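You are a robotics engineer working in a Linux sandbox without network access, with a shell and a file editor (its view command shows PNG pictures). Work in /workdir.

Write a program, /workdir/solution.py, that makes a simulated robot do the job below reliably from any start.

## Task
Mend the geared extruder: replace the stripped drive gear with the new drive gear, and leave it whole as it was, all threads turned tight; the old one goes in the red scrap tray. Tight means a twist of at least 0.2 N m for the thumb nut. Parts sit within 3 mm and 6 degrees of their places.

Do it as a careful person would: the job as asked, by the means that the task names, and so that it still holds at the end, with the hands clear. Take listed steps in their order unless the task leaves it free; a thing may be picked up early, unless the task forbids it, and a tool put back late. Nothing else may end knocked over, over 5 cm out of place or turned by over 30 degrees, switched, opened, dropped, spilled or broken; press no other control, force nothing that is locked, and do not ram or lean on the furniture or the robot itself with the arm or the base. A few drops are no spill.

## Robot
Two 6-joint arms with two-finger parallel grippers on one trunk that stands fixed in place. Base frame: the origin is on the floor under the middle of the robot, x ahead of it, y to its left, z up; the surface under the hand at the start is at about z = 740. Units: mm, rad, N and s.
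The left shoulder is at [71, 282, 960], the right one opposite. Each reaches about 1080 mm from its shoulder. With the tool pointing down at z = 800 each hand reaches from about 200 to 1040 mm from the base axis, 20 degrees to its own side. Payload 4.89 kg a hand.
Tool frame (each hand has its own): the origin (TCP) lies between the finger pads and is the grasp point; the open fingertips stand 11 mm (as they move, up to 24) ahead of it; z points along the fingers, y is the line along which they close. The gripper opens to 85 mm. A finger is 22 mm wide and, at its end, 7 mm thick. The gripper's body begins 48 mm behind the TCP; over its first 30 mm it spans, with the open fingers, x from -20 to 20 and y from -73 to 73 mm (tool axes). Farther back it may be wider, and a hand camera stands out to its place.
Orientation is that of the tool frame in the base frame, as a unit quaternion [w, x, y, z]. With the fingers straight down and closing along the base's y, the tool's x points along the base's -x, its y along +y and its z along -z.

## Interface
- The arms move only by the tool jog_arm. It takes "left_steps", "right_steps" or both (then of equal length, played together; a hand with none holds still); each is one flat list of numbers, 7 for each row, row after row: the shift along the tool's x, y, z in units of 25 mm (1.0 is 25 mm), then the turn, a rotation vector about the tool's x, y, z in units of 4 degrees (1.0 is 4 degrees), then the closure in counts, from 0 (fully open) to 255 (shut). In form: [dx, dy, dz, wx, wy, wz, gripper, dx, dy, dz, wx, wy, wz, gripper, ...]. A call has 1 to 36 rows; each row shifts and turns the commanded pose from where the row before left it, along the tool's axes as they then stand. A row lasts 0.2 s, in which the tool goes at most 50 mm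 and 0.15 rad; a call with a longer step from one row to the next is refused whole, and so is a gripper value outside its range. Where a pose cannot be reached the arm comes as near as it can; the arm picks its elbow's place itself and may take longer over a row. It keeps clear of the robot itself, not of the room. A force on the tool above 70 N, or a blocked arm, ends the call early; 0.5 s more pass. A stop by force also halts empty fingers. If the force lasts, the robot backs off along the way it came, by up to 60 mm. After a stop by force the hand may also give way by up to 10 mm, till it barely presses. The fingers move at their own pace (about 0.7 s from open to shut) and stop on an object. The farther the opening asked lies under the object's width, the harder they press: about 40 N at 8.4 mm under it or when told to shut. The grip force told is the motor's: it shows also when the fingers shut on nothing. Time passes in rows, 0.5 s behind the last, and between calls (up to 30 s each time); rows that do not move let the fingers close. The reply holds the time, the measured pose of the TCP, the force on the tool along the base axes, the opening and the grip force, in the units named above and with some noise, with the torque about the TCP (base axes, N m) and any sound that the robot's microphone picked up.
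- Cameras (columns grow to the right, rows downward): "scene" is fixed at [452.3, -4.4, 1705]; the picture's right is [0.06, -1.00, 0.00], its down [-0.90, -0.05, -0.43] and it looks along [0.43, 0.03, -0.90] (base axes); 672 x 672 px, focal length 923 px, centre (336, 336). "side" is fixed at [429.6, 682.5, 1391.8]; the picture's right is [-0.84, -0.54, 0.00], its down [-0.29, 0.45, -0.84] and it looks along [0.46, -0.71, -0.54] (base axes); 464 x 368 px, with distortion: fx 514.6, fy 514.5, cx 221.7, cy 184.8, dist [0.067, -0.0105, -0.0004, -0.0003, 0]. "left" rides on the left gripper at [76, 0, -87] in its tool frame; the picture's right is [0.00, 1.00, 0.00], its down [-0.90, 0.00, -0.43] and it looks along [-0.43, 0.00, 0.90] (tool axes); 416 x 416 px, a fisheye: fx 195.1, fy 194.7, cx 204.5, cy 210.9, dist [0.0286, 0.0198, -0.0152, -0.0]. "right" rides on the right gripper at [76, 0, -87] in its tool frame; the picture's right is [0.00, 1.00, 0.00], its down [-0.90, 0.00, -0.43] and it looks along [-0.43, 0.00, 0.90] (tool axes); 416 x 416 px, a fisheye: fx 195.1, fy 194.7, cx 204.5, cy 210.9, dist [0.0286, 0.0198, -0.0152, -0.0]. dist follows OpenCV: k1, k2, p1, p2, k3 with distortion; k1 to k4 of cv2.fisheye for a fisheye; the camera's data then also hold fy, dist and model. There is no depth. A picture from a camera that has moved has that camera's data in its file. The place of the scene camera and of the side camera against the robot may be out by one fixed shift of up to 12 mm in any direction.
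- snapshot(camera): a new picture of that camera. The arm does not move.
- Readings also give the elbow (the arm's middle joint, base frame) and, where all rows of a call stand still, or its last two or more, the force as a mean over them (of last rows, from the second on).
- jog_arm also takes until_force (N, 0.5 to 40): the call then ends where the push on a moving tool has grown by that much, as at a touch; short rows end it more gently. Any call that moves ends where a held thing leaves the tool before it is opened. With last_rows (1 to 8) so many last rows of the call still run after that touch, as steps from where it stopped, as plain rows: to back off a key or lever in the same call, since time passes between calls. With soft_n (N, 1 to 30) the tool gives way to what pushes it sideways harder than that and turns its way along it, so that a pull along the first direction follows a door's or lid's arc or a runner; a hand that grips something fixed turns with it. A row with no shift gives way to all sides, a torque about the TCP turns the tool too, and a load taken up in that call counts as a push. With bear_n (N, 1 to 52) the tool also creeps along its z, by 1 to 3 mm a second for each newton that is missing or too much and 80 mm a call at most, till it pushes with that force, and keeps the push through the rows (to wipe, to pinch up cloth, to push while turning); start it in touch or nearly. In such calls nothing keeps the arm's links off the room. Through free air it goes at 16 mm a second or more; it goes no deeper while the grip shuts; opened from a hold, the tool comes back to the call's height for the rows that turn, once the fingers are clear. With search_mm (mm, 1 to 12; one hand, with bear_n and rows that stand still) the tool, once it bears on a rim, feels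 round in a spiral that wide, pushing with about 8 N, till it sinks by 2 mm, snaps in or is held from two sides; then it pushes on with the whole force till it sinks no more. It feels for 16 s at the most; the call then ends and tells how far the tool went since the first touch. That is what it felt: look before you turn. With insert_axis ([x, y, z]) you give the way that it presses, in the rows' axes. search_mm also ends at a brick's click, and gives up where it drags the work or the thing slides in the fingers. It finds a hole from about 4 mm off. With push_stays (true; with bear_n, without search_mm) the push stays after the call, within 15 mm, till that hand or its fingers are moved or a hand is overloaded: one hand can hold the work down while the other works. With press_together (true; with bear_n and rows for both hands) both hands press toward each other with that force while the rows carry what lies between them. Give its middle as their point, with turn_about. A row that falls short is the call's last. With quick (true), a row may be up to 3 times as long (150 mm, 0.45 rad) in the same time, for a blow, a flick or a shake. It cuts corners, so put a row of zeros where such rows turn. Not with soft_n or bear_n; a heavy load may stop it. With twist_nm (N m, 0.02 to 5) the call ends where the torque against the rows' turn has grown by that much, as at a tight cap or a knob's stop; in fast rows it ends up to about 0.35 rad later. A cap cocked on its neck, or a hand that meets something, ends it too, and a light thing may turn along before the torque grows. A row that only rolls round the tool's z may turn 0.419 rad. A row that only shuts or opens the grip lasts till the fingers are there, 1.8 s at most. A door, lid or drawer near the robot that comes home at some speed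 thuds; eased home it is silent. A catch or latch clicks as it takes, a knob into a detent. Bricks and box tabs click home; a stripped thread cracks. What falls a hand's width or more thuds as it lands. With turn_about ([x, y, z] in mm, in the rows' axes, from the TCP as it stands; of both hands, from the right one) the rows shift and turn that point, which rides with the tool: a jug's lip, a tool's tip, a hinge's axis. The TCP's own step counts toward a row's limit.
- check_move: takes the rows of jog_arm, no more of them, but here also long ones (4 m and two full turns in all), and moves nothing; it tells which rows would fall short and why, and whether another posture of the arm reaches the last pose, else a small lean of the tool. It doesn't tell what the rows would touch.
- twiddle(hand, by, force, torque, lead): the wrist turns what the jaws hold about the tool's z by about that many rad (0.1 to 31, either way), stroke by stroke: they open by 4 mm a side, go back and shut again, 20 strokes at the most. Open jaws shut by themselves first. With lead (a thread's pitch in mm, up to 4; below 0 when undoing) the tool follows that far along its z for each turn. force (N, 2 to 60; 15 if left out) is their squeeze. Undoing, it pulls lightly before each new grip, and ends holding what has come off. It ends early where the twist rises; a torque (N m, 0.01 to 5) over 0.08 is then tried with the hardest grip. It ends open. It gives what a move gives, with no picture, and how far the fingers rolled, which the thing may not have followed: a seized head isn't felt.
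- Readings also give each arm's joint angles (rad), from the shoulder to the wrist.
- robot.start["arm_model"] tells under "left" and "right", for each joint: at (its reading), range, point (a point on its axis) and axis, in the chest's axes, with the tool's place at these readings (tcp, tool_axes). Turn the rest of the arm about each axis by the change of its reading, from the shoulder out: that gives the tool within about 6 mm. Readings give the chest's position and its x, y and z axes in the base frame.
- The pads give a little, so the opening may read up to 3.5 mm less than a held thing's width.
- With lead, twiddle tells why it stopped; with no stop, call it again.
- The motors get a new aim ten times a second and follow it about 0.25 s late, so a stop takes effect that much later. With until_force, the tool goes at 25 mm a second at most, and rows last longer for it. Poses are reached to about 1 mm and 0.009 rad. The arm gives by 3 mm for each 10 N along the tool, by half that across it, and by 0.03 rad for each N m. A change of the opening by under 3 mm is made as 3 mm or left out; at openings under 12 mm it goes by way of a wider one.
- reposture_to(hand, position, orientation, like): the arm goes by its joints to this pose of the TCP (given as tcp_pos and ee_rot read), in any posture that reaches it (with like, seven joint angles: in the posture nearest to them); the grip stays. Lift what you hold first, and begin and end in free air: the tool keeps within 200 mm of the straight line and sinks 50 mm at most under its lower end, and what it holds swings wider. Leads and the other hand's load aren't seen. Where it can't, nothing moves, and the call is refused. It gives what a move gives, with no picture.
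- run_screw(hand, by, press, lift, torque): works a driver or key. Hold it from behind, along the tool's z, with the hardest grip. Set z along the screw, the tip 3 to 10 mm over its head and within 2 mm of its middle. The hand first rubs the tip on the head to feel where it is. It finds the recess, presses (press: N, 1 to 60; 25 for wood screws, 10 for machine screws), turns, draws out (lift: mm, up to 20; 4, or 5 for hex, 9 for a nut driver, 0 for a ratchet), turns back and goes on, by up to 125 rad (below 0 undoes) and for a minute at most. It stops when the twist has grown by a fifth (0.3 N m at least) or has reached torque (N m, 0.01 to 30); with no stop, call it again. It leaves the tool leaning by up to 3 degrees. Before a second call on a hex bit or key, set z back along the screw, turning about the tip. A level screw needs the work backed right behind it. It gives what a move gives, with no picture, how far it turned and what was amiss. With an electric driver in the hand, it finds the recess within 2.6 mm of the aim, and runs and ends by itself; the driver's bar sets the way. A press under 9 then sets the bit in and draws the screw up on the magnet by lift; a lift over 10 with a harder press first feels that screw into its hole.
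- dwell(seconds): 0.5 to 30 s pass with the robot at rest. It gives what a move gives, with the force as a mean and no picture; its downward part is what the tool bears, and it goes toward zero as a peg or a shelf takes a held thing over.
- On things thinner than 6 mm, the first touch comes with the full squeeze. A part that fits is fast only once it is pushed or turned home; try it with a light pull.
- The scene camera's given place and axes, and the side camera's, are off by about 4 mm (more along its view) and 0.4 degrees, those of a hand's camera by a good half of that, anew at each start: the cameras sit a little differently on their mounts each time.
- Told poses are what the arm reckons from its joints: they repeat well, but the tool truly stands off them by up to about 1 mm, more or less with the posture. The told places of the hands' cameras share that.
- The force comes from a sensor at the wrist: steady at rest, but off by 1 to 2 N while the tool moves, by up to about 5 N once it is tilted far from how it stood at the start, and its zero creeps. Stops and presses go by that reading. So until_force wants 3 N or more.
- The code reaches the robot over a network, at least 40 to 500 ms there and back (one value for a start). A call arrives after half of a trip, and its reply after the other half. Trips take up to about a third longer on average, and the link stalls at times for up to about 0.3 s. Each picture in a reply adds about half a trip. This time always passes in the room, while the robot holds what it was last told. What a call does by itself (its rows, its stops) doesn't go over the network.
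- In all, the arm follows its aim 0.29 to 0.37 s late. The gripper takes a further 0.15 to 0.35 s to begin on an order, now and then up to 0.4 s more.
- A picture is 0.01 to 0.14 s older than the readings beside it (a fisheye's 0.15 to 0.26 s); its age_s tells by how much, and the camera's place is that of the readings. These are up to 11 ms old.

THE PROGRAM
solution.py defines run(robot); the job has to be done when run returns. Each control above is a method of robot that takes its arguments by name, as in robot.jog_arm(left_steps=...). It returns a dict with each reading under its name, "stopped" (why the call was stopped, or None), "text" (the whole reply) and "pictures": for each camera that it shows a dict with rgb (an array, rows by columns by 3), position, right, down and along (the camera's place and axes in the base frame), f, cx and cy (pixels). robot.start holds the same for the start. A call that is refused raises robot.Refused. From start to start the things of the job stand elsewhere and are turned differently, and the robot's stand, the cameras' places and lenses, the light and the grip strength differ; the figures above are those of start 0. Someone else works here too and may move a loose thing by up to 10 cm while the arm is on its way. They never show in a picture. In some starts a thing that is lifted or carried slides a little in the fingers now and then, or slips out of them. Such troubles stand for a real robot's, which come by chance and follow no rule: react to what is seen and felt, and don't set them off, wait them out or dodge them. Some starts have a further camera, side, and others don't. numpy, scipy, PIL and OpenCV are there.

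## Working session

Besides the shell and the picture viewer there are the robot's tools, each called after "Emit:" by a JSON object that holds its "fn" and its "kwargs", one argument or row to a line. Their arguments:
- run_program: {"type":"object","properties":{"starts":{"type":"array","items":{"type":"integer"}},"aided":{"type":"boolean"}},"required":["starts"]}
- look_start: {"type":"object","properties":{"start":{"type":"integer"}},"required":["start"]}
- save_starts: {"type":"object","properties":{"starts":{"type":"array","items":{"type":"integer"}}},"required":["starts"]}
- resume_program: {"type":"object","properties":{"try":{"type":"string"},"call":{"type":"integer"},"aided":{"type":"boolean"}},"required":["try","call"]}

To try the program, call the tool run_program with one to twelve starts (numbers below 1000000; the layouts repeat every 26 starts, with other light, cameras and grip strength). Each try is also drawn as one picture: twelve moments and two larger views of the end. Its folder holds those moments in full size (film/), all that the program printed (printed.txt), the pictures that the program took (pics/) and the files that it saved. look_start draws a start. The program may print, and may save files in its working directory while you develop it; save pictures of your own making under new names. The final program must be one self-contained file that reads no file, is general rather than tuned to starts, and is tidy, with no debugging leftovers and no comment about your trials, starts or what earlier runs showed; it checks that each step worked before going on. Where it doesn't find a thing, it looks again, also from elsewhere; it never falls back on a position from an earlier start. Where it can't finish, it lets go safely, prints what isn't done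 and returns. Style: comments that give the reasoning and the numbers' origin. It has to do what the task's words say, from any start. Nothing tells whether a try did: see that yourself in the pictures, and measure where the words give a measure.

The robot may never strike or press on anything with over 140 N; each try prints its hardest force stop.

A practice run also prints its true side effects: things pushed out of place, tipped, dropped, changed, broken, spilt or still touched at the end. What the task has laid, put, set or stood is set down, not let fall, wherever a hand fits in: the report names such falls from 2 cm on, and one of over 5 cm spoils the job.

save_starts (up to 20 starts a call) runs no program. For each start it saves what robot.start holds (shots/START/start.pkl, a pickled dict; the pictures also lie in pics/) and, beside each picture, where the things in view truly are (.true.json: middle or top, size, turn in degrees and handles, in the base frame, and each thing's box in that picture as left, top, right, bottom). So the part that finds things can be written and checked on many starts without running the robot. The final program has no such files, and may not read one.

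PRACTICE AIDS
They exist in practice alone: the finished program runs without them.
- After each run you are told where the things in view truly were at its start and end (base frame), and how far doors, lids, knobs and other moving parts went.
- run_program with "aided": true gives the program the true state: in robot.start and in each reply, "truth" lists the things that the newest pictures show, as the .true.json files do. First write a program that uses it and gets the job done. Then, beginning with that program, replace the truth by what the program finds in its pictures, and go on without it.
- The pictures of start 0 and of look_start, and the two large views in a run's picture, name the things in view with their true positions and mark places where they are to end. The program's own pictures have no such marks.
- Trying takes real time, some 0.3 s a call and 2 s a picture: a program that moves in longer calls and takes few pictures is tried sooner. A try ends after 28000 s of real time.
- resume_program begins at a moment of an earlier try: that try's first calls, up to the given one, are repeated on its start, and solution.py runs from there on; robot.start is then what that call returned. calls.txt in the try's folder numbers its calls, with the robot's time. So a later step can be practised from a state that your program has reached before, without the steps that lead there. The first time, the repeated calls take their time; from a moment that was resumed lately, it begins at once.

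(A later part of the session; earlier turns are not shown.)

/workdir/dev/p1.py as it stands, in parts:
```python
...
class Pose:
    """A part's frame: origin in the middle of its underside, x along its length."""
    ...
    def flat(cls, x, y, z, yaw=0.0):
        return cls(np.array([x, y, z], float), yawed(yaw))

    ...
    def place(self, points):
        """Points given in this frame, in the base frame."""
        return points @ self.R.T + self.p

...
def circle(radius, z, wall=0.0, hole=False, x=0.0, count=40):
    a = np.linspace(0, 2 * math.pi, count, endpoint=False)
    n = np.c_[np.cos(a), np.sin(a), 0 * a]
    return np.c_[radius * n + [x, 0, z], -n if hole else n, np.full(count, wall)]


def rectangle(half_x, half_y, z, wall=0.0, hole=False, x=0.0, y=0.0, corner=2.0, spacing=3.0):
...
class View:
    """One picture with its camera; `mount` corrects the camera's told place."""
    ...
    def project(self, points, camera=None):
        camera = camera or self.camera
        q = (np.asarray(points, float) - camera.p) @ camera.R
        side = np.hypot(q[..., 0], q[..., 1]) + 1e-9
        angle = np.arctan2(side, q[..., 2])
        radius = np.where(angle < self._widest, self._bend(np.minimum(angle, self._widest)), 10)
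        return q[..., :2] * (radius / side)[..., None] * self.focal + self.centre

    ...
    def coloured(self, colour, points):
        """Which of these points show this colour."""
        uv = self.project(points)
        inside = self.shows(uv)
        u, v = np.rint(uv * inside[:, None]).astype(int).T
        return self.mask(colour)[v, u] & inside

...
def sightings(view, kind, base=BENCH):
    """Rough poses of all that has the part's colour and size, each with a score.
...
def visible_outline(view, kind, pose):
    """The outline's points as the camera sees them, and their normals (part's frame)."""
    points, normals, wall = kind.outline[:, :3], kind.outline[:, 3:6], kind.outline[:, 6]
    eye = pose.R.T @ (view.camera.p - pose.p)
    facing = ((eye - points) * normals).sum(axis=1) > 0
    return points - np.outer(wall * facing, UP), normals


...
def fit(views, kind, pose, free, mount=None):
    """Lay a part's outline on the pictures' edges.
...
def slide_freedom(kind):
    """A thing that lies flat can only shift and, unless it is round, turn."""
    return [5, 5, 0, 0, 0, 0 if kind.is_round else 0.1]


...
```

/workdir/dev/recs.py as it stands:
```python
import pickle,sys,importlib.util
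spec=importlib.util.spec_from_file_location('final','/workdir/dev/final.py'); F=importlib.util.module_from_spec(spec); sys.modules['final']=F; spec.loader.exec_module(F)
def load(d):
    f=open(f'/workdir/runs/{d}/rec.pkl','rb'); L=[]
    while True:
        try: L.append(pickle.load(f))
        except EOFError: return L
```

Emit:
{"fn": "run_program", "kwargs": {
  "starts": [53,54,56,57,58,60,61,63,64,65,66,69],
  "aided": false
}}

```text
start 53: the program ran to its end; ended at 757 s after 308 calls; force stops 0; side effects: none; picture: runs/014_start53/film.png
truly, at the start (base frame, mm): extruder body middle [872.0, 123.0, 791.0], turned -10.0 degrees; motor pinion middle [839.0, 131.0, 800.0], turned -10.0 degrees; new drive gear middle [817.0, -27.0, 753.0], turned -60.0 degrees; gear guard middle [872.0, 126.0, 823.0], turned -10.0 degrees; thumb nut middle [815.0, 135.0, 834.0], turned -10.0 degrees; thumb nut middle [929.0, 116.0, 834.0], turned -10.0 degrees; feed knob middle [872.0, 126.0, 839.0], turned -10.0 degrees; stripped drive gear middle [872.0, 126.0, 803.0], turned -2.0 degrees; red scrap tray top [776.0, -173.0, 744.0], turned 167.0 degrees; scrap tray middle [776.0, -173.0, 754.0], turned 167.0 degrees
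truly, at the end (base frame, mm): extruder body middle [875.0, 122.0, 791.0], turned -10.0 degrees; motor pinion middle [842.0, 130.0, 800.0], turned -17.0 degrees; new drive gear middle [875.0, 125.0, 803.0], turned 105.0 degrees; gear guard middle [875.0, 125.0, 823.0], turned -10.0 degrees; thumb nut middle [818.0, 134.0, 834.0], turned 33.0 degrees; thumb nut middle [932.0, 115.0, 834.0], turned -11.0 degrees; feed knob middle [875.0, 125.0, 839.0], turned -9.0 degrees; stripped drive gear middle [776.0, -173.0, 757.0], turned -172.0 degrees; red scrap tray top [776.0, -173.0, 744.0], turned 167.0 degrees; scrap tray middle [776.0, -173.0, 754.0], turned 167.0 degrees
The new gear is in, the extruder is whole and in its place, and the old gear is in the tray.

start 54: the program ran to its end; ended at 745 s after 322 calls; force stops 0; side effects: none; picture: runs/014_start54/film.png
truly, at the start (base frame, mm): extruder body middle [738.0, 126.0, 791.0], turned -69.0 degrees; motor pinion middle [728.0, 159.0, 800.0], turned -69.0 degrees; new drive gear middle [891.0, -25.0, 753.0], turned 115.0 degrees; gear guard middle [740.0, 127.0, 823.0], turned -69.0 degrees; thumb nut middle [719.0, 181.0, 834.0], turned -69.0 degrees; thumb nut middle [761.0, 73.0, 834.0], turned -69.0 degrees; feed knob middle [740.0, 127.0, 839.0], turned -69.0 degrees; stripped drive gear middle [740.0, 127.0, 803.0], turned -61.0 degrees; red scrap tray top [884.0, -240.0, 744.0], turned -90.0 degrees; scrap tray middle [884.0, -240.0, 754.0], turned -90.0 degrees
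truly, at the end (base frame, mm): extruder body middle [736.0, 127.0, 791.0], turned -69.0 degrees; motor pinion middle [726.0, 160.0, 800.0], turned -69.0 degrees; new drive gear middle [739.0, 128.0, 803.0], turned -135.0 degrees; gear guard middle [739.0, 128.0, 823.0], turned -69.0 degrees; thumb nut middle [718.0, 182.0, 834.0], turned -26.0 degrees; thumb nut middle [760.0, 74.0, 834.0], turned -78.0 degrees; feed knob middle [739.0, 128.0, 839.0], turned -79.0 degrees; stripped drive gear middle [886.0, -240.0, 757.0], turned -172.0 degrees; red scrap tray top [884.0, -240.0, 744.0], turned -90.0 degrees; scrap tray middle [884.0, -240.0, 754.0], turned -90.0 degrees
The new gear is in, the extruder is whole and in its place, and the old gear is in the tray.

start 56: the program ran to its end; ended at 805 s after 338 calls; force stops 0; side effects: none; picture: runs/014_start56/film.png
truly, at the start (base frame, mm): extruder body middle [821.0, 116.0, 791.0], turned -67.0 degrees; motor pinion middle [810.0, 149.0, 800.0], turned -67.0 degrees; new drive gear middle [818.0, -39.0, 753.0], turned 59.0 degrees; gear guard middle [823.0, 117.0, 823.0], turned -67.0 degrees; thumb nut middle [800.0, 171.0, 834.0], turned -67.0 degrees; thumb nut middle [846.0, 64.0, 834.0], turned -67.0 degrees; feed knob middle [823.0, 117.0, 839.0], turned -67.0 degrees; stripped drive gear middle [823.0, 117.0, 803.0], turned -59.0 degrees; red scrap tray top [786.0, -195.0, 744.0], turned 45.0 degrees; scrap tray middle [786.0, -195.0, 754.0], turned 45.0 degrees
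truly, at the end (base frame, mm): extruder body middle [822.0, 117.0, 791.0], turned -67.0 degrees; motor pinion middle [811.0, 150.0, 800.0], turned -64.0 degrees; new drive gear middle [824.0, 118.0, 803.0], turned 177.0 degrees; gear guard middle [824.0, 119.0, 823.0], turned -67.0 degrees; thumb nut middle [802.0, 172.0, 834.0], turned -28.0 degrees; thumb nut middle [846.0, 65.0, 834.0], turned -76.0 degrees; feed knob middle [824.0, 118.0, 839.0], turned -32.0 degrees; stripped drive gear middle [787.0, -195.0, 757.0], turned -172.0 degrees; red scrap tray top [786.0, -195.0, 744.0], turned 45.0 degrees; scrap tray middle [786.0, -195.0, 754.0], turned 45.0 degrees
Trying to press on the knob: the feed knob has slipped out of the fingers.
The new gear is in, the extruder is whole and in its place, and the old gear is in the tray.

start 57: the program ran to its end; ended at 785 s after 304 calls; force stops 0; side effects: none; picture: runs/014_start57/film.png
truly, at the start (base frame, mm): extruder body middle [776.0, 132.0, 791.0], turned -41.0 degrees; motor pinion middle [753.0, 156.0, 800.0], turned -41.0 degrees; new drive gear middle [695.0, -104.0, 753.0], turned -164.0 degrees; gear guard middle [778.0, 134.0, 823.0], turned -41.0 degrees; thumb nut middle [734.0, 172.0, 834.0], turned -41.0 degrees; thumb nut middle [822.0, 95.0, 834.0], turned -41.0 degrees; feed knob middle [778.0, 134.0, 839.0], turned -41.0 degrees; stripped drive gear middle [778.0, 134.0, 803.0], turned -34.0 degrees; red scrap tray top [879.0, -51.0, 744.0], turned 88.0 degrees; scrap tray middle [879.0, -51.0, 754.0], turned 88.0 degrees
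truly, at the end (base frame, mm): extruder body middle [778.0, 129.0, 791.0], turned -41.0 degrees; motor pinion middle [754.0, 153.0, 800.0], turned -39.0 degrees; new drive gear middle [780.0, 130.0, 803.0], turned -21.0 degrees; gear guard middle [780.0, 131.0, 823.0], turned -41.0 degrees; thumb nut middle [736.0, 168.0, 834.0], turned 1.0 degrees; thumb nut middle [824.0, 92.0, 834.0], turned -43.0 degrees; feed knob middle [780.0, 130.0, 839.0], turned -39.0 degrees; stripped drive gear middle [881.0, -51.0, 757.0], turned -172.0 degrees; red scrap tray top [879.0, -51.0, 744.0], turned 88.0 degrees
The new gear is in, the extruder is whole and in its place, and the old gear is in the tray.

start 58: the program ran to its end; ended at 802 s after 345 calls; force stops 0; side effects: none; picture: runs/014_start58/film.png
truly, at the start (base frame, mm): extruder body middle [883.0, 166.0, 791.0], turned -141.0 degrees; motor pinion middle [911.0, 186.0, 800.0], turned -141.0 degrees; new drive gear middle [837.0, 16.0, 753.0], turned -10.0 degrees; gear guard middle [884.0, 164.0, 823.0], turned -141.0 degrees; thumb nut middle [929.0, 201.0, 834.0], turned -141.0 degrees; thumb nut middle [839.0, 128.0, 834.0], turned -141.0 degrees; feed knob middle [884.0, 164.0, 839.0], turned -141.0 degrees; stripped drive gear middle [884.0, 164.0, 803.0], turned -133.0 degrees; red scrap tray top [884.0, -190.0, 744.0], turned -90.0 degrees; scrap tray middle [884.0, -190.0, 754.0], turned -90.0 degrees
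truly, at the end (base frame, mm): extruder body middle [884.0, 167.0, 791.0], turned -140.0 degrees; motor pinion middle [912.0, 187.0, 800.0], turned -137.0 degrees; new drive gear middle [886.0, 165.0, 803.0], turned 28.0 degrees; gear guard middle [886.0, 166.0, 823.0], turned -141.0 degrees; thumb nut middle [930.0, 202.0, 834.0], turned -97.0 degrees; thumb nut middle [841.0, 128.0, 834.0], turned -142.0 degrees; feed knob middle [886.0, 165.0, 839.0], turned -140.0 degrees; stripped drive gear middle [886.0, -191.0, 757.0], turned -168.0 degrees; red scrap tray top [884.0, -190.0, 744.0], turned -90.0 degrees; scrap tray middle [884.0, -190.0, 754.0], turned -90.0 degrees
Trying to lay the old gear in the tray: the scrap tray cannot be made out.
Trying to lay the old gear in the tray: the stripped drive gear cannot be made out.
The new gear is in, the extruder is whole and in its place, and the old gear is in the tray.

start 60: the program ran to its end; ended at 893 s after 333 calls; force stops 0; side effects: none; picture: runs/014_start60/film.png
truly, at the start (base frame, mm): extruder body middle [848.0, 99.0, 791.0], turned -101.0 degrees; motor pinion middle [858.0, 132.0, 800.0], turned -101.0 degrees; new drive gear middle [950.0, -57.0, 753.0], turned -17.0 degrees; gear guard middle [851.0, 99.0, 823.0], turned -101.0 degrees; thumb nut middle [862.0, 156.0, 834.0], turned -101.0 degrees; thumb nut middle [839.0, 42.0, 834.0], turned -101.0 degrees; feed knob middle [851.0, 99.0, 839.0], turned -101.0 degrees; stripped drive gear middle [851.0, 99.0, 803.0], turned -94.0 degrees; red scrap tray top [934.0, -190.0, 744.0], turned -90.0 degrees
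truly, at the end (base frame, mm): extruder body middle [849.0, 94.0, 791.0], turned -101.0 degrees; motor pinion middle [858.0, 126.0, 800.0], turned -102.0 degrees; new drive gear middle [851.0, 93.0, 803.0], turned 56.0 degrees; gear guard middle [851.0, 94.0, 823.0], turned -101.0 degrees; thumb nut middle [862.0, 150.0, 834.0], turned -60.0 degrees; thumb nut middle [840.0, 36.0, 834.0], turned -106.0 degrees; feed knob middle [851.0, 93.0, 839.0], turned -102.0 degrees; stripped drive gear middle [938.0, -190.0, 757.0], turned -171.0 degrees; red scrap tray top [934.0, -190.0, 744.0], turned -90.0 degrees
Trying to lay the old gear in the tray: the scrap tray cannot be made out.
The new gear is in, the extruder is whole and in its place, and the old gear is in the tray.

start 61: the program ran to its end; ended at 782 s after 319 calls; force stops 0; side effects: none; picture: runs/014_start61/film.png
truly, at the start (base frame, mm): extruder body middle [795.0, 157.0, 791.0], turned -96.0 degrees; motor pinion middle [802.0, 191.0, 800.0], turned -96.0 degrees; new drive gear middle [884.0, 310.0, 753.0], turned 57.0 degrees; gear guard middle [798.0, 157.0, 823.0], turned -96.0 degrees; thumb nut middle [804.0, 215.0, 834.0], turned -96.0 degrees; thumb nut middle [791.0, 99.0, 834.0], turned -96.0 degrees; feed knob middle [798.0, 157.0, 839.0], turned -96.0 degrees; stripped drive gear middle [798.0, 157.0, 803.0], turned -89.0 degrees; red scrap tray top [880.0, -163.0, 744.0], turned -143.0 degrees; scrap tray middle [880.0, -163.0, 754.0], turned -143.0 degrees
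truly, at the end (base frame, mm): extruder body middle [794.0, 160.0, 791.0], turned -96.0 degrees; motor pinion middle [800.0, 194.0, 800.0], turned -129.0 degrees; new drive gear middle [797.0, 160.0, 803.0], turned 149.0 degrees; gear guard middle [796.0, 160.0, 823.0], turned -96.0 degrees; thumb nut middle [803.0, 217.0, 834.0], turned -56.0 degrees; thumb nut middle [791.0, 102.0, 834.0], turned -101.0 degrees; feed knob middle [797.0, 160.0, 839.0], turned -95.0 degrees; stripped drive gear middle [881.0, -162.0, 757.0], turned -171.0 degrees; red scrap tray top [880.0, -163.0, 744.0], turned -143.0 degrees
The new gear is in, the extruder is whole and in its place, and the old gear is in the tray.

start 63: the program ran to its end; ended at 747 s after 309 calls; force stops 0; side effects: none; picture: runs/014_start63/film.png
truly, at the start (base frame, mm): extruder body middle [822.0, 119.0, 791.0], turned -37.0 degrees; motor pinion middle [796.0, 141.0, 800.0], turned -37.0 degrees; new drive gear middle [791.0, -47.0, 753.0], turned 85.0 degrees; gear guard middle [823.0, 121.0, 823.0], turned -37.0 degrees; thumb nut middle [777.0, 155.0, 834.0], turned -37.0 degrees; thumb nut middle [870.0, 86.0, 834.0], turned -37.0 degrees; feed knob middle [823.0, 121.0, 839.0], turned -37.0 degrees; stripped drive gear middle [823.0, 121.0, 803.0], turned -29.0 degrees; red scrap tray top [950.0, -107.0, 744.0], turned 179.0 degrees; scrap tray middle [950.0, -107.0, 754.0], turned 179.0 degrees
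truly, at the end (base frame, mm): extruder body middle [820.0, 122.0, 791.0], turned -37.0 degrees; motor pinion middle [794.0, 144.0, 800.0], turned -38.0 degrees; new drive gear middle [821.0, 124.0, 803.0], turned -132.0 degrees; gear guard middle [822.0, 124.0, 823.0], turned -36.0 degrees; thumb nut middle [775.0, 158.0, 834.0], turned 5.0 degrees; thumb nut middle [868.0, 89.0, 834.0], turned -39.0 degrees; feed knob middle [821.0, 124.0, 839.0], turned -37.0 degrees; stripped drive gear middle [951.0, -106.0, 757.0], turned -170.0 degrees; red scrap tray top [950.0, -107.0, 744.0], turned 179.0 degrees
The new gear is in, the extruder is whole and in its place, and the old gear is in the tray.

start 64: the program ran to its end; ended at 742 s after 315 calls; force stops 0; side effects: none; picture: runs/014_start64/film.png
truly, at the start (base frame, mm): extruder body middle [875.0, 40.0, 791.0], turned -127.0 degrees; motor pinion middle [897.0, 65.0, 800.0], turned -127.0 degrees; new drive gear middle [914.0, -203.0, 753.0], turned -1.0 degrees; gear guard middle [877.0, 38.0, 823.0], turned -127.0 degrees; thumb nut middle [912.0, 84.0, 834.0], turned -127.0 degrees; thumb nut middle [842.0, -8.0, 834.0], turned -127.0 degrees; feed knob middle [877.0, 38.0, 839.0], turned -127.0 degrees; stripped drive gear middle [877.0, 38.0, 803.0], turned -120.0 degrees; red scrap tray top [761.0, -196.0, 744.0], turned -27.0 degrees; scrap tray middle [761.0, -196.0, 754.0], turned -27.0 degrees
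truly, at the end (base frame, mm): extruder body middle [875.0, 42.0, 791.0], turned -127.0 degrees; motor pinion middle [897.0, 68.0, 800.0], turned -137.0 degrees; new drive gear middle [877.0, 40.0, 803.0], turned 52.0 degrees; gear guard middle [877.0, 40.0, 823.0], turned -127.0 degrees; thumb nut middle [912.0, 87.0, 834.0], turned -90.0 degrees; thumb nut middle [842.0, -6.0, 834.0], turned -133.0 degrees; feed knob middle [877.0, 41.0, 839.0], turned -128.0 degrees; stripped drive gear middle [762.0, -195.0, 757.0], turned -171.0 degrees; red scrap tray top [761.0, -196.0, 744.0], turned -27.0 degrees; scrap tray middle [761.0, -196.0, 754.0], turned -27.0 degrees
The new gear is in, the extruder is whole and in its place, and the old gear is in the tray.

start 65: the program ran to its end; ended at 738 s after 321 calls; force stops 0; side effects: none; picture: runs/014_start65/film.png
truly, at the start (base frame, mm): extruder body middle [897.0, 196.0, 791.0], turned -43.0 degrees; motor pinion middle [874.0, 221.0, 800.0], turned -43.0 degrees; new drive gear middle [672.0, 93.0, 753.0], turned 99.0 degrees; gear guard middle [899.0, 197.0, 823.0], turned -43.0 degrees; thumb nut middle [857.0, 237.0, 834.0], turned -43.0 degrees; thumb nut middle [942.0, 158.0, 834.0], turned -43.0 degrees; feed knob middle [899.0, 197.0, 839.0], turned -43.0 degrees; stripped drive gear middle [899.0, 197.0, 803.0], turned -35.0 degrees; red scrap tray top [914.0, -82.0, 744.0], turned -3.0 degrees; scrap tray middle [914.0, -82.0, 754.0], turned -3.0 degrees
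truly, at the end (base frame, mm): extruder body middle [895.0, 193.0, 791.0], turned -43.0 degrees; motor pinion middle [872.0, 218.0, 800.0], turned -44.0 degrees; new drive gear middle [896.0, 195.0, 803.0], turned -94.0 degrees; gear guard middle [896.0, 196.0, 823.0], turned -43.0 degrees; thumb nut middle [855.0, 235.0, 834.0], turned 2.0 degrees; thumb nut middle [939.0, 155.0, 834.0], turned -49.0 degrees; feed knob middle [897.0, 195.0, 839.0], turned -44.0 degrees; stripped drive gear middle [916.0, -82.0, 757.0], turned -172.0 degrees; red scrap tray top [914.0, -82.0, 744.0], turned -3.0 degrees
The new gear is in, the extruder is whole and in its place, and the old gear is in the tray.

start 66: the program ran to its end; ended at 795 s after 304 calls; force stops 0; side effects: none; picture: runs/014_start66/film.png
truly, at the start (base frame, mm): extruder body middle [815.0, 193.0, 791.0], turned -98.0 degrees; motor pinion middle [823.0, 226.0, 800.0], turned -98.0 degrees; new drive gear middle [809.0, 10.0, 753.0], turned -140.0 degrees; gear guard middle [818.0, 193.0, 823.0], turned -98.0 degrees; thumb nut middle [826.0, 250.0, 834.0], turned -98.0 degrees; thumb nut middle [809.0, 135.0, 834.0], turned -98.0 degrees; feed knob middle [818.0, 193.0, 839.0], turned -98.0 degrees; stripped drive gear middle [818.0, 193.0, 803.0], turned -91.0 degrees; red scrap tray top [725.0, -149.0, 744.0], turned -38.0 degrees; scrap tray middle [725.0, -149.0, 754.0], turned -38.0 degrees
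truly, at the end (base frame, mm): extruder body middle [815.0, 195.0, 791.0], turned -98.0 degrees; motor pinion middle [822.0, 228.0, 800.0], turned -100.0 degrees; new drive gear middle [817.0, 195.0, 803.0], turned -59.0 degrees; gear guard middle [817.0, 195.0, 823.0], turned -98.0 degrees; thumb nut middle [826.0, 252.0, 834.0], turned -63.0 degrees; thumb nut middle [810.0, 137.0, 834.0], turned -101.0 degrees; feed knob middle [818.0, 194.0, 839.0], turned -98.0 degrees; stripped drive gear middle [727.0, -150.0, 757.0], turned -168.0 degrees; red scrap tray top [725.0, -149.0, 744.0], turned -38.0 degrees; scrap tray middle [725.0, -149.0, 754.0], turned -38.0 degrees
The new gear is in, the extruder is whole and in its place, and the old gear is in the tray.

start 69: the program ran to its end; ended at 884 s after 330 calls; force stops 0; side effects: none; picture: runs/014_start69/film.png
truly, at the start (base frame, mm): extruder body middle [894.0, 142.0, 791.0], turned -132.0 degrees; motor pinion middle [919.0, 166.0, 800.0], turned -132.0 degrees; new drive gear middle [773.0, 101.0, 753.0], turned -164.0 degrees; gear guard middle [896.0, 141.0, 823.0], turned -132.0 degrees; thumb nut middle [935.0, 184.0, 834.0], turned -132.0 degrees; thumb nut middle [858.0, 97.0, 834.0], turned -132.0 degrees; feed knob middle [896.0, 141.0, 839.0], turned -132.0 degrees; stripped drive gear middle [896.0, 141.0, 803.0], turned -124.0 degrees; red scrap tray top [935.0, -29.0, 744.0], turned 54.0 degrees
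truly, at the end (base frame, mm): extruder body middle [894.0, 143.0, 791.0], turned -132.0 degrees; motor pinion middle [918.0, 166.0, 800.0], turned -143.0 degrees; new drive gear middle [895.0, 141.0, 803.0], turned -106.0 degrees; gear guard middle [895.0, 140.0, 823.0], turned -131.0 degrees; thumb nut middle [934.0, 184.0, 834.0], turned -87.0 degrees; thumb nut middle [857.0, 98.0, 834.0], turned -136.0 degrees; feed knob middle [895.0, 141.0, 839.0], turned -132.0 degrees; stripped drive gear middle [939.0, -28.0, 757.0], turned -170.0 degrees; red scrap tray top [935.0, -29.0, 744.0], turned 54.0 degrees
Trying to fit the new gear: the right hand cannot get at the new drive gear.
The new gear is in, the extruder is whole and in its place, and the old gear is in the tray.
```

```bash
cd /workdir; cmp dev/final.py solution.py && echo clean; for s in 58 60 69 56; do echo "--- $s"; ls runs/014_start$s/pics | grep png | tr '\n' ' '; echo; done; grep -n snapshot runs/014_start58/calls.txt | cut -c1-100 | sed -n 15,40p; cat dev/mont.py; cat runs/014_start58/pics/$(ls runs/014_start58/pics | grep json | sed -n 20p) | head -c 700
```

```text
clean
--- 58
000_left.png 000_right.png 000_scene.png 000_side.png 005_left.png 016_left.png 018_left.png 021_left.png 023_left.png 027_right.png 030_right.png 032_right.png 035_right.png 044_left.png 059_left.png 100_left.png 108_right.png 142_right.png 155_right.png 164_right.png 176_left.png 183_right.png 185_right.png 187_right.png 189_right.png 199_left.png 206_right.png 212_right.png 214_right.png 220_right.png 222_right.png 228_right.png 237_right.png 239_right.png 245_right.png 252_right.png 254_right.png 260_right.png 267_right.png 298_right.png 305_right.png 311_left.png 317_left.png 325_left.png 354_left.png 356_left.png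 362_left.png 376_left.png 382_scene.png 384_left.png 393_left.png 
--- 60
000_left.png 000_right.png 000_scene.png 000_side.png 006_left.png 016_left.png 019_left.png 021_left.png 024_left.png 028_right.png 030_right.png 033_right.png 036_right.png 049_right.png 059_left.png 074_left.png 115_left.png 122_right.png 154_right.png 168_right.png 177_right.png 189_left.png 196_right.png 202_right.png 204_right.png 210_right.png 212_right.png 218_right.png 225_right.png 227_right.png 234_right.png 240_right.png 242_right.png 249_right.png 256_right.png 288_right.png 294_right.png 301_left.png 307_left.png 314_left.png 345_left.png 347_left.png 353_left.png 367_left.png 373_scene.png 375_left.png 384_left.png 
--- 69
000_left.png 000_right.png 000_scene.png 000_side.png 006_left.png 016_left.png 019_left.png 021_left.png 024_left.png 028_right.png 030_right.png 033_right.png 035_right.png 044_left.png 060_left.png 102_left.png 109_right.png 143_right.png 157_right.png 166_right.png 168_right.png 173_right.png 176_right.png 186_left.png 197_left.png 203_right.png 210_right.png 216_right.png 218_right.png 225_right.png 233_right.png 236_right.png 242_right.png 249_right.png 280_right.png 287_right.png 293_left.png 300_left.png 307_left.png 338_left.png 341_left.png 347_left.png 362_left.png 369_scene.png 371_left.png 380_left.png 
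--- 56
000_left.png 000_right.png 000_scene.png 000_side.png 005_left.png 015_left.png 018_left.png 020_left.png 023_left.png 027_right.png 029_right.png 032_right.png 034_right.png 043_left.png 058_left.png 099_left.png 106_right.png 139_right.png 153_right.png 162_right.png 164_right.png 169_right.png 171_right.png 173_right.png 180_right.png 186_right.png 189_right.png 195_right.png 201_right.png 204_right.png 210_right.png 217_right.png 257_right.png 264_right.png 270_left.png 277_left.png 286_left.png 317_left.png 319_left.png 334_left.png 336_scene.png 338_right.png 344_left.png 346_left.png 352_left.png 368_left.png 375_scene.png 377_left.png 386_left.png 
122:122 316.9 s snapshot
130:130 333.0 s snapshot
141:141 358.4 s snapshot
147:147 374.4 s snapshot
149:149 376.0 s snapshot
151:151 377.8 s snapshot
153:153 379.5 s snapshot
162:162 398.3 s snapshot
168:168 414.4 s snapshot
174:174 424.2 s snapshot
176:176 426.5 s snapshot
181:181 434.2 s snapshot
183:183 437.0 s snapshot
189:189 448.0 s snapshot
197:197 463.2 s snapshot
199:199 467.1 s snapshot
205:205 477.5 s snapshot
211:211 485.8 s snapshot
213:213 490.2 s snapshot
219:219 499.8 s snapshot
226:226 509.0 s snapshot
254:254 596.4 s snapshot
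260:260 607.5 s snapshot
266:266 624.5 s snapshot
272:272 634.5 s snapshot
279:279 643.5 s snapshot
import sys,pickle
from PIL import Image, ImageDraw
# mont.py scale cols [crop=x0,y0,x1,y1] files...
a=sys.argv[1:]; sc=float(a[0]); cols=int(a[1]); a=a[2:]; crop=None
if a[0].startswith('crop='): crop=tuple(int(v) for v in a[0][5:].split(',')); a=a[1:]
ims=[]
for f in a:
    im=Image.fromarray(pickle.load(open(f,'rb'))['pic']['rgb']) if f.endswith('.pkl') else Image.open(f).convert('RGB')
    if crop: im=im.crop(crop)
    im=im.resize((int(im.width*sc),int(im.height*sc)),Image.LANCZOS); ImageDraw.Draw(im).text((3,3),f.split('/')[-1],fill=(255,0,255),font_size=14); ims.append(im)
w=max(i.width for i in ims);h=max(i.height for i in ims)
W=Image.new('RGB',(w*cols,h*((len(ims)+cols-1)//cols)))
for i,im in enumerate(ims): W.paste(im,(w*(i%cols),h*(i//cols)))
W.save('/tmp/m.png')
{"position": [804.8, -305.5, 908.0], "right": [-0.0005, 1.0, 0.0055], "down": [0.9012, -0.0019, 0.4335], "along": [0.4335, 0.0052, -0.9012], "f": 195.1, "cx": 204.5, "cy": 210.9, "fy": 194.7, "dist": [0.0286, 0.0198, -0.0152, -0.0], "model": "fisheye", "age_s": 0.199}
```

```bash
cd /workdir; R=runs/014_start58/pics; S=runs/014_start60/pics; python dev/mont.py 0.9 4 $R/155_right.png $R/164_right.png $R/183_right.png $R/189_right.png $R/206_right.png $R/212_right.png $S/168_right.png $S/177_right.png $S/196_right.png $S/202_right.png $S/204_right.png runs/014_start69/pics/176_right.png
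```

```text
(no output)
```

View /tmp/m.png

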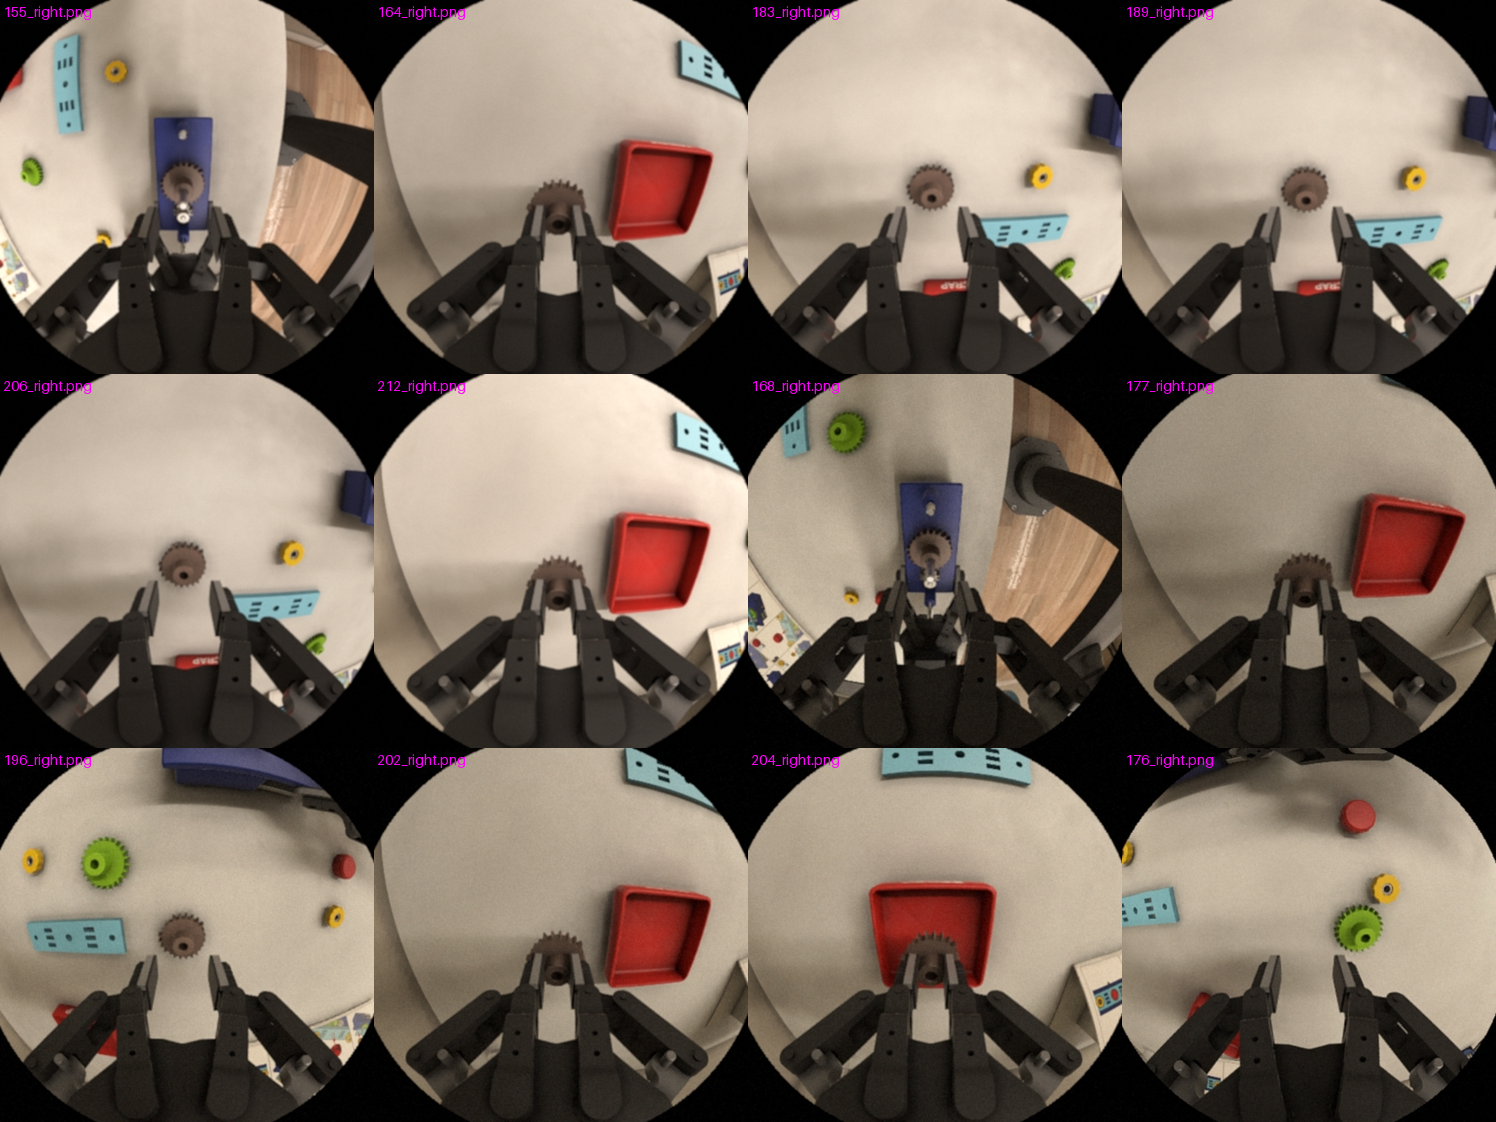

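```bash
cd /workdir; cat > /tmp/t.py <<'EOF'
import sys; sys.path.insert(0,'/workdir/dev')
from recs import *
import numpy as np, math, json, cv2
from PIL import Image
def pic(run,n):
    p=json.load(open(f'/workdir/runs/{run}/pics/{n}.json')); p['rgb']=np.array(Image.open(f'/workdir/runs/{run}/pics/{n}.png').convert('RGB')); return p
if __name__=='__main__':
    ims=[]
    for run,n,kind in [('014_start58','164_right',F.TRAY),('014_start58','212_right',F.TRAY),('014_start60','177_right',F.TRAY),('014_start60','202_right',F.TRAY)]+[('014_start58',n+'_right',F.OLD_GEAR) for n in('183','185','189','206')]:
        v=F.View(pic(run,n)); S=F.sightings(v,kind); im=cv2.resize(pic(run,n)['rgb'],None,fx=3,fy=3,interpolation=cv2.INTER_CUBIC)
        print(run,n,[(round(s,2),p.p[:2].round(),round(math.degrees(p.yaw))) for s,p in S])
        for s,p in sorted(S,key=lambda x:-x[0])[:1]:
            q,qual,_=F.fit([v],kind,p,F.slide_freedom(kind)); print('   ->',q.p.round(1),round(math.degrees(q.yaw)),'q%.2f'%qual,'bench %.2f'%v.coloured('bench',q.place(kind.face)).mean())
            for u in v.project(q.place(F.visible_outline(v,kind,q)[0])): cv2.circle(im,tuple(((u+.5)*3).astype(int)),2,(0,0,255),-1)
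            for u,b in zip(v.project(q.place(kind.face)),v.coloured('bench',q.place(kind.face))): cv2.circle(im,tuple(((u+.5)*3).astype(int)),2,(255,0,255) if b else (0,255,0),-1)
            c=((v.project(q.p)+.5)*3).astype(int); h=220 if kind is F.TRAY else 110
            im=np.pad(im,((300,300),(300,300),(0,0)))[c[1]+300-h:c[1]+300+h,c[0]+300-h:c[0]+300+h]
        ims.append(cv2.resize(im,(360,360)))
    Image.fromarray(np.vstack([np.hstack(ims[:4]),np.hstack(ims[4:])])).save('/tmp/m.png')
EOF
python /tmp/t.py
```

```text
014_start58 164_right [(0.91, array([ 884., -191.]), 90)]
   -> [ 886.3 -189.5  740. ] 90 q0.36 bench 0.16
014_start58 212_right [(0.91, array([ 884., -191.]), 90)]
   -> [ 886.  -189.4  740. ] 89 q0.39 bench 0.05
014_start60 177_right [(0.91, array([ 935., -192.]), 90)]
   -> [ 938.4 -193.8  740. ] 86 q0.41 bench 0.18
014_start60 202_right [(0.92, array([ 935., -192.]), 90)]
   -> [ 936.7 -194.7  740. ] 90 q0.48 bench 0.12
014_start58 183_right [(0.33, array([ 990., -368.]), 0), (0.61, array([ 839., -190.]), 0), (0.36, array([ 877., -420.]), 0), (0.82, array([ 671., -231.]), 0), (0.42, array([610., -32.]), 0)]
   -> [ 672.4 -230.3  740. ] 0 q0.41 bench 0.16
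014_start58 185_right [(0.38, array([ 938., -421.]), 0), (0.58, array([ 837., -191.]), 0), (0.38, array([ 879., -425.]), 0), (0.83, array([ 671., -232.]), 0), (0.42, array([610., -28.]), 0)]
   -> [ 672.  -229.3  740. ] 0 q0.27 bench 0.19
014_start58 189_right [(0.49, array([1029., -196.]), 0), (0.57, array([ 837., -190.]), 0), (0.38, array([ 879., -424.]), 0), (0.82, array([ 671., -231.]), 0), (0.46, array([609., -33.]), 0)]
   -> [ 671.4 -229.6  740. ] 0 q0.45 bench 0.17
014_start58 206_right [(0.4, array([ 984., -239.]), 0), (0.42, array([ 929., -415.]), 0), (0.56, array([ 836., -189.]), 0), (0.83, array([ 671., -231.]), 0), (0.52, array([607., -33.]), 0)]
   -> [ 671.8 -232.6  740. ] 0 q0.25 bench 0.11
```

View /tmp/m.png

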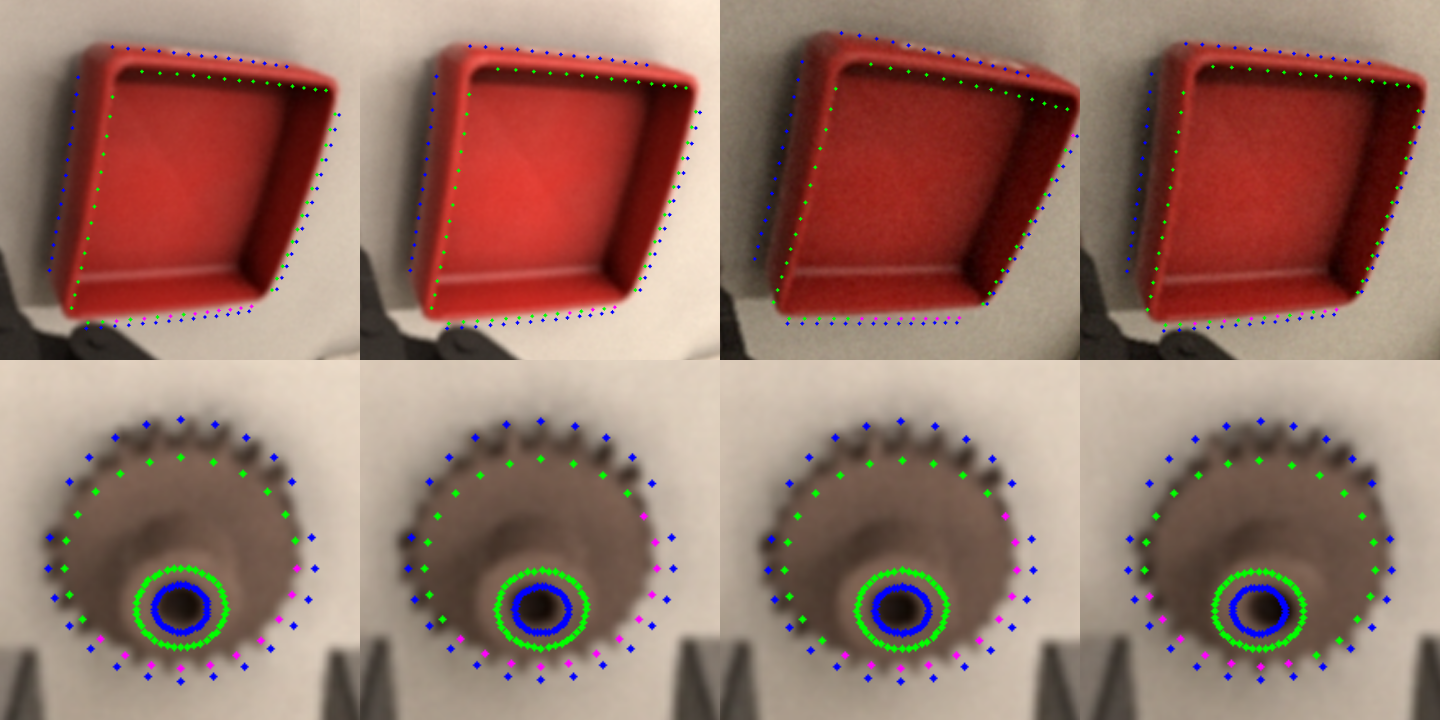

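```bash
cd /workdir; python - <<'EOF'
import json
for t in json.load(open('shots/0/pics/000_scene.true.json'))['things']:
    if 'tray' in t['name'] or 'gear' in t['name']: print({k:v for k,v in t.items() if k!='box'})
EOF
cat > /tmp/t2.py <<'EOF'
import sys; sys.path.insert(0,'/workdir/dev'); sys.path.insert(0,'/tmp')
from recs import *
from t import pic
import numpy as np, math, glob, re, dataclasses, pickle
items=[]
for d in sorted(glob.glob('/workdir/runs/012_*')+glob.glob('/workdir/runs/013_*')):
    run=d.split('/')[-1]; L=load(run); S=[(k,r) for t,k,r in L if t=='snap']
    log=open(d+'/log.txt').read().split('\n'); idx=[i for i,l in enumerate(log) if 'SNAP' in l]; mount={}
    for (k,r),i in zip(S,idx):
        nxt=log[i+1]
        m=re.search(r'array\(\[(.*?)\]\), array\(\[(.*?)\]\)',nxt)
        if m: mount[k['camera']]=np.r_[eval(m[1]),np.radians(eval(m[2]))]
        j=i+1; fits=[]
        while log[j].startswith('     fit'):
            m=re.match(r' +fit (.*?) \[ *([-0-9.]+) +([-0-9.]+) +([-0-9.]+) *\] y([-0-9.]+).* q([0-9.]+)',log[j]); fits.append(m); j+=1
        for name in ('scrap tray','new drive gear','stripped drive gear'):
            f=[m for m in fits if m[1]==name and float(m[4])<745]
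            if f:
                m=max(f,key=lambda m:float(m[6]))
                if float(m[6])>.1: items.append((name,run,r['pictures'][k['camera']],mount.get(k['camera'],np.zeros(6)),(float(m[2]),float(m[3]),740,math.radians(float(m[5])))))
z=np.zeros(6)
items+=[('scrap tray','58',pic('014_start58',n+'_right'),z,(884,-190,740,math.pi/2)) for n in('164','212','214')]+[('scrap tray','60',pic('014_start60',n+'_right'),z,(934,-190,740,math.pi/2)) for n in('177','202','204')]
items+=[('stripped drive gear','58',pic('014_start58',n+'_right'),z,(671,-231,740,0)) for n in('183','185','187','189','206')]
items+=[('stripped drive gear','60',pic('014_start60','196_right'),z,None)]
pickle.dump(items,open('/tmp/items.pkl','wb'))
V=[(F.View(p,m),F.Pose.flat(*q)) for n,r,p,m,q in items if n=='scrap tray']
for half,h,wall in ((55,28,26),(53,28,26),(52,28,26),(51,28,26),(50,28,26),(52,26,22),(52,28,22),(53,26,22),(53,28,22),(54,25,20)):
    K=dataclasses.replace(F.TRAY,outline=F.rectangle(half,half,h,wall=wall,corner=12,spacing=6)); Q=[];B=[]
    for v,p in V:
        q,qual,_=F.fit([v],K,p,F.slide_freedom(K)); Q.append(qual); B.append(v.coloured('bench',q.place(K.face)).mean())
    print(half,h,wall,len(V),'q min %.2f med %.2f'%(min(Q),np.median(Q)),'bench',np.round(sorted(B)[-4:],2))
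EOF
python /tmp/t2.py
```

```text
{'name': 'new drive gear', 'centre': [836.0, 87.0, 753.0], 'size': [51.0, 51.0, 27.0], 'yaw': 151.0, 'tilt': 0, 'foot_top_z': [740.0, 767.0]}
{'name': 'gear guard', 'centre': [932.0, 180.0, 823.0], 'size': [140.0, 40.0, 8.0], 'yaw': -89.0, 'tilt': 0, 'foot_top_z': [819.0, 827.0]}
{'name': 'stripped drive gear', 'centre': [932.0, 180.0, 803.0], 'size': [51.0, 51.0, 27.0], 'yaw': -82.0, 'tilt': 0, 'foot_top_z': [790.0, 817.0]}
{'name': 'red scrap tray', 'top': [742.0, -95.0, 744.0], 'size': [98.0, 98.0], 'yaw': -40.0}
{'name': 'scrap tray', 'centre': [742.0, -95.0, 754.0], 'size': [110.0, 110.0, 28.0], 'yaw': -40.0, 'tilt': 0, 'foot_top_z': [740.0, 768.0]}
55 28 26 55 q min 0.32 med 0.50 bench [0.18 0.23 0.27 0.39]
53 28 26 55 q min 0.41 med 0.66 bench [0.05 0.05 0.25 0.25]
52 28 26 55 q min 0.38 med 0.50 bench [0.06 0.06 0.08 0.23]
51 28 26 55 q min 0.42 med 0.50 bench [0.06 0.06 0.21 0.25]
50 28 26 55 q min 0.38 med 0.50 bench [0.06 0.06 0.08 0.08]
52 26 22 55 q min 0.38 med 0.50 bench [0.06 0.06 0.06 0.08]
52 28 22 55 q min 0.38 med 0.50 bench [0.23 0.25 0.25 0.25]
53 26 22 55 q min 0.43 med 0.50 bench [0.05 0.05 0.05 0.07]
53 28 22 55 q min 0.39 med 0.57 bench [0.07 0.14 0.18 0.25]
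54 25 20 55 q min 0.36 med 0.50 bench [0.05 0.05 0.05 0.18]
```

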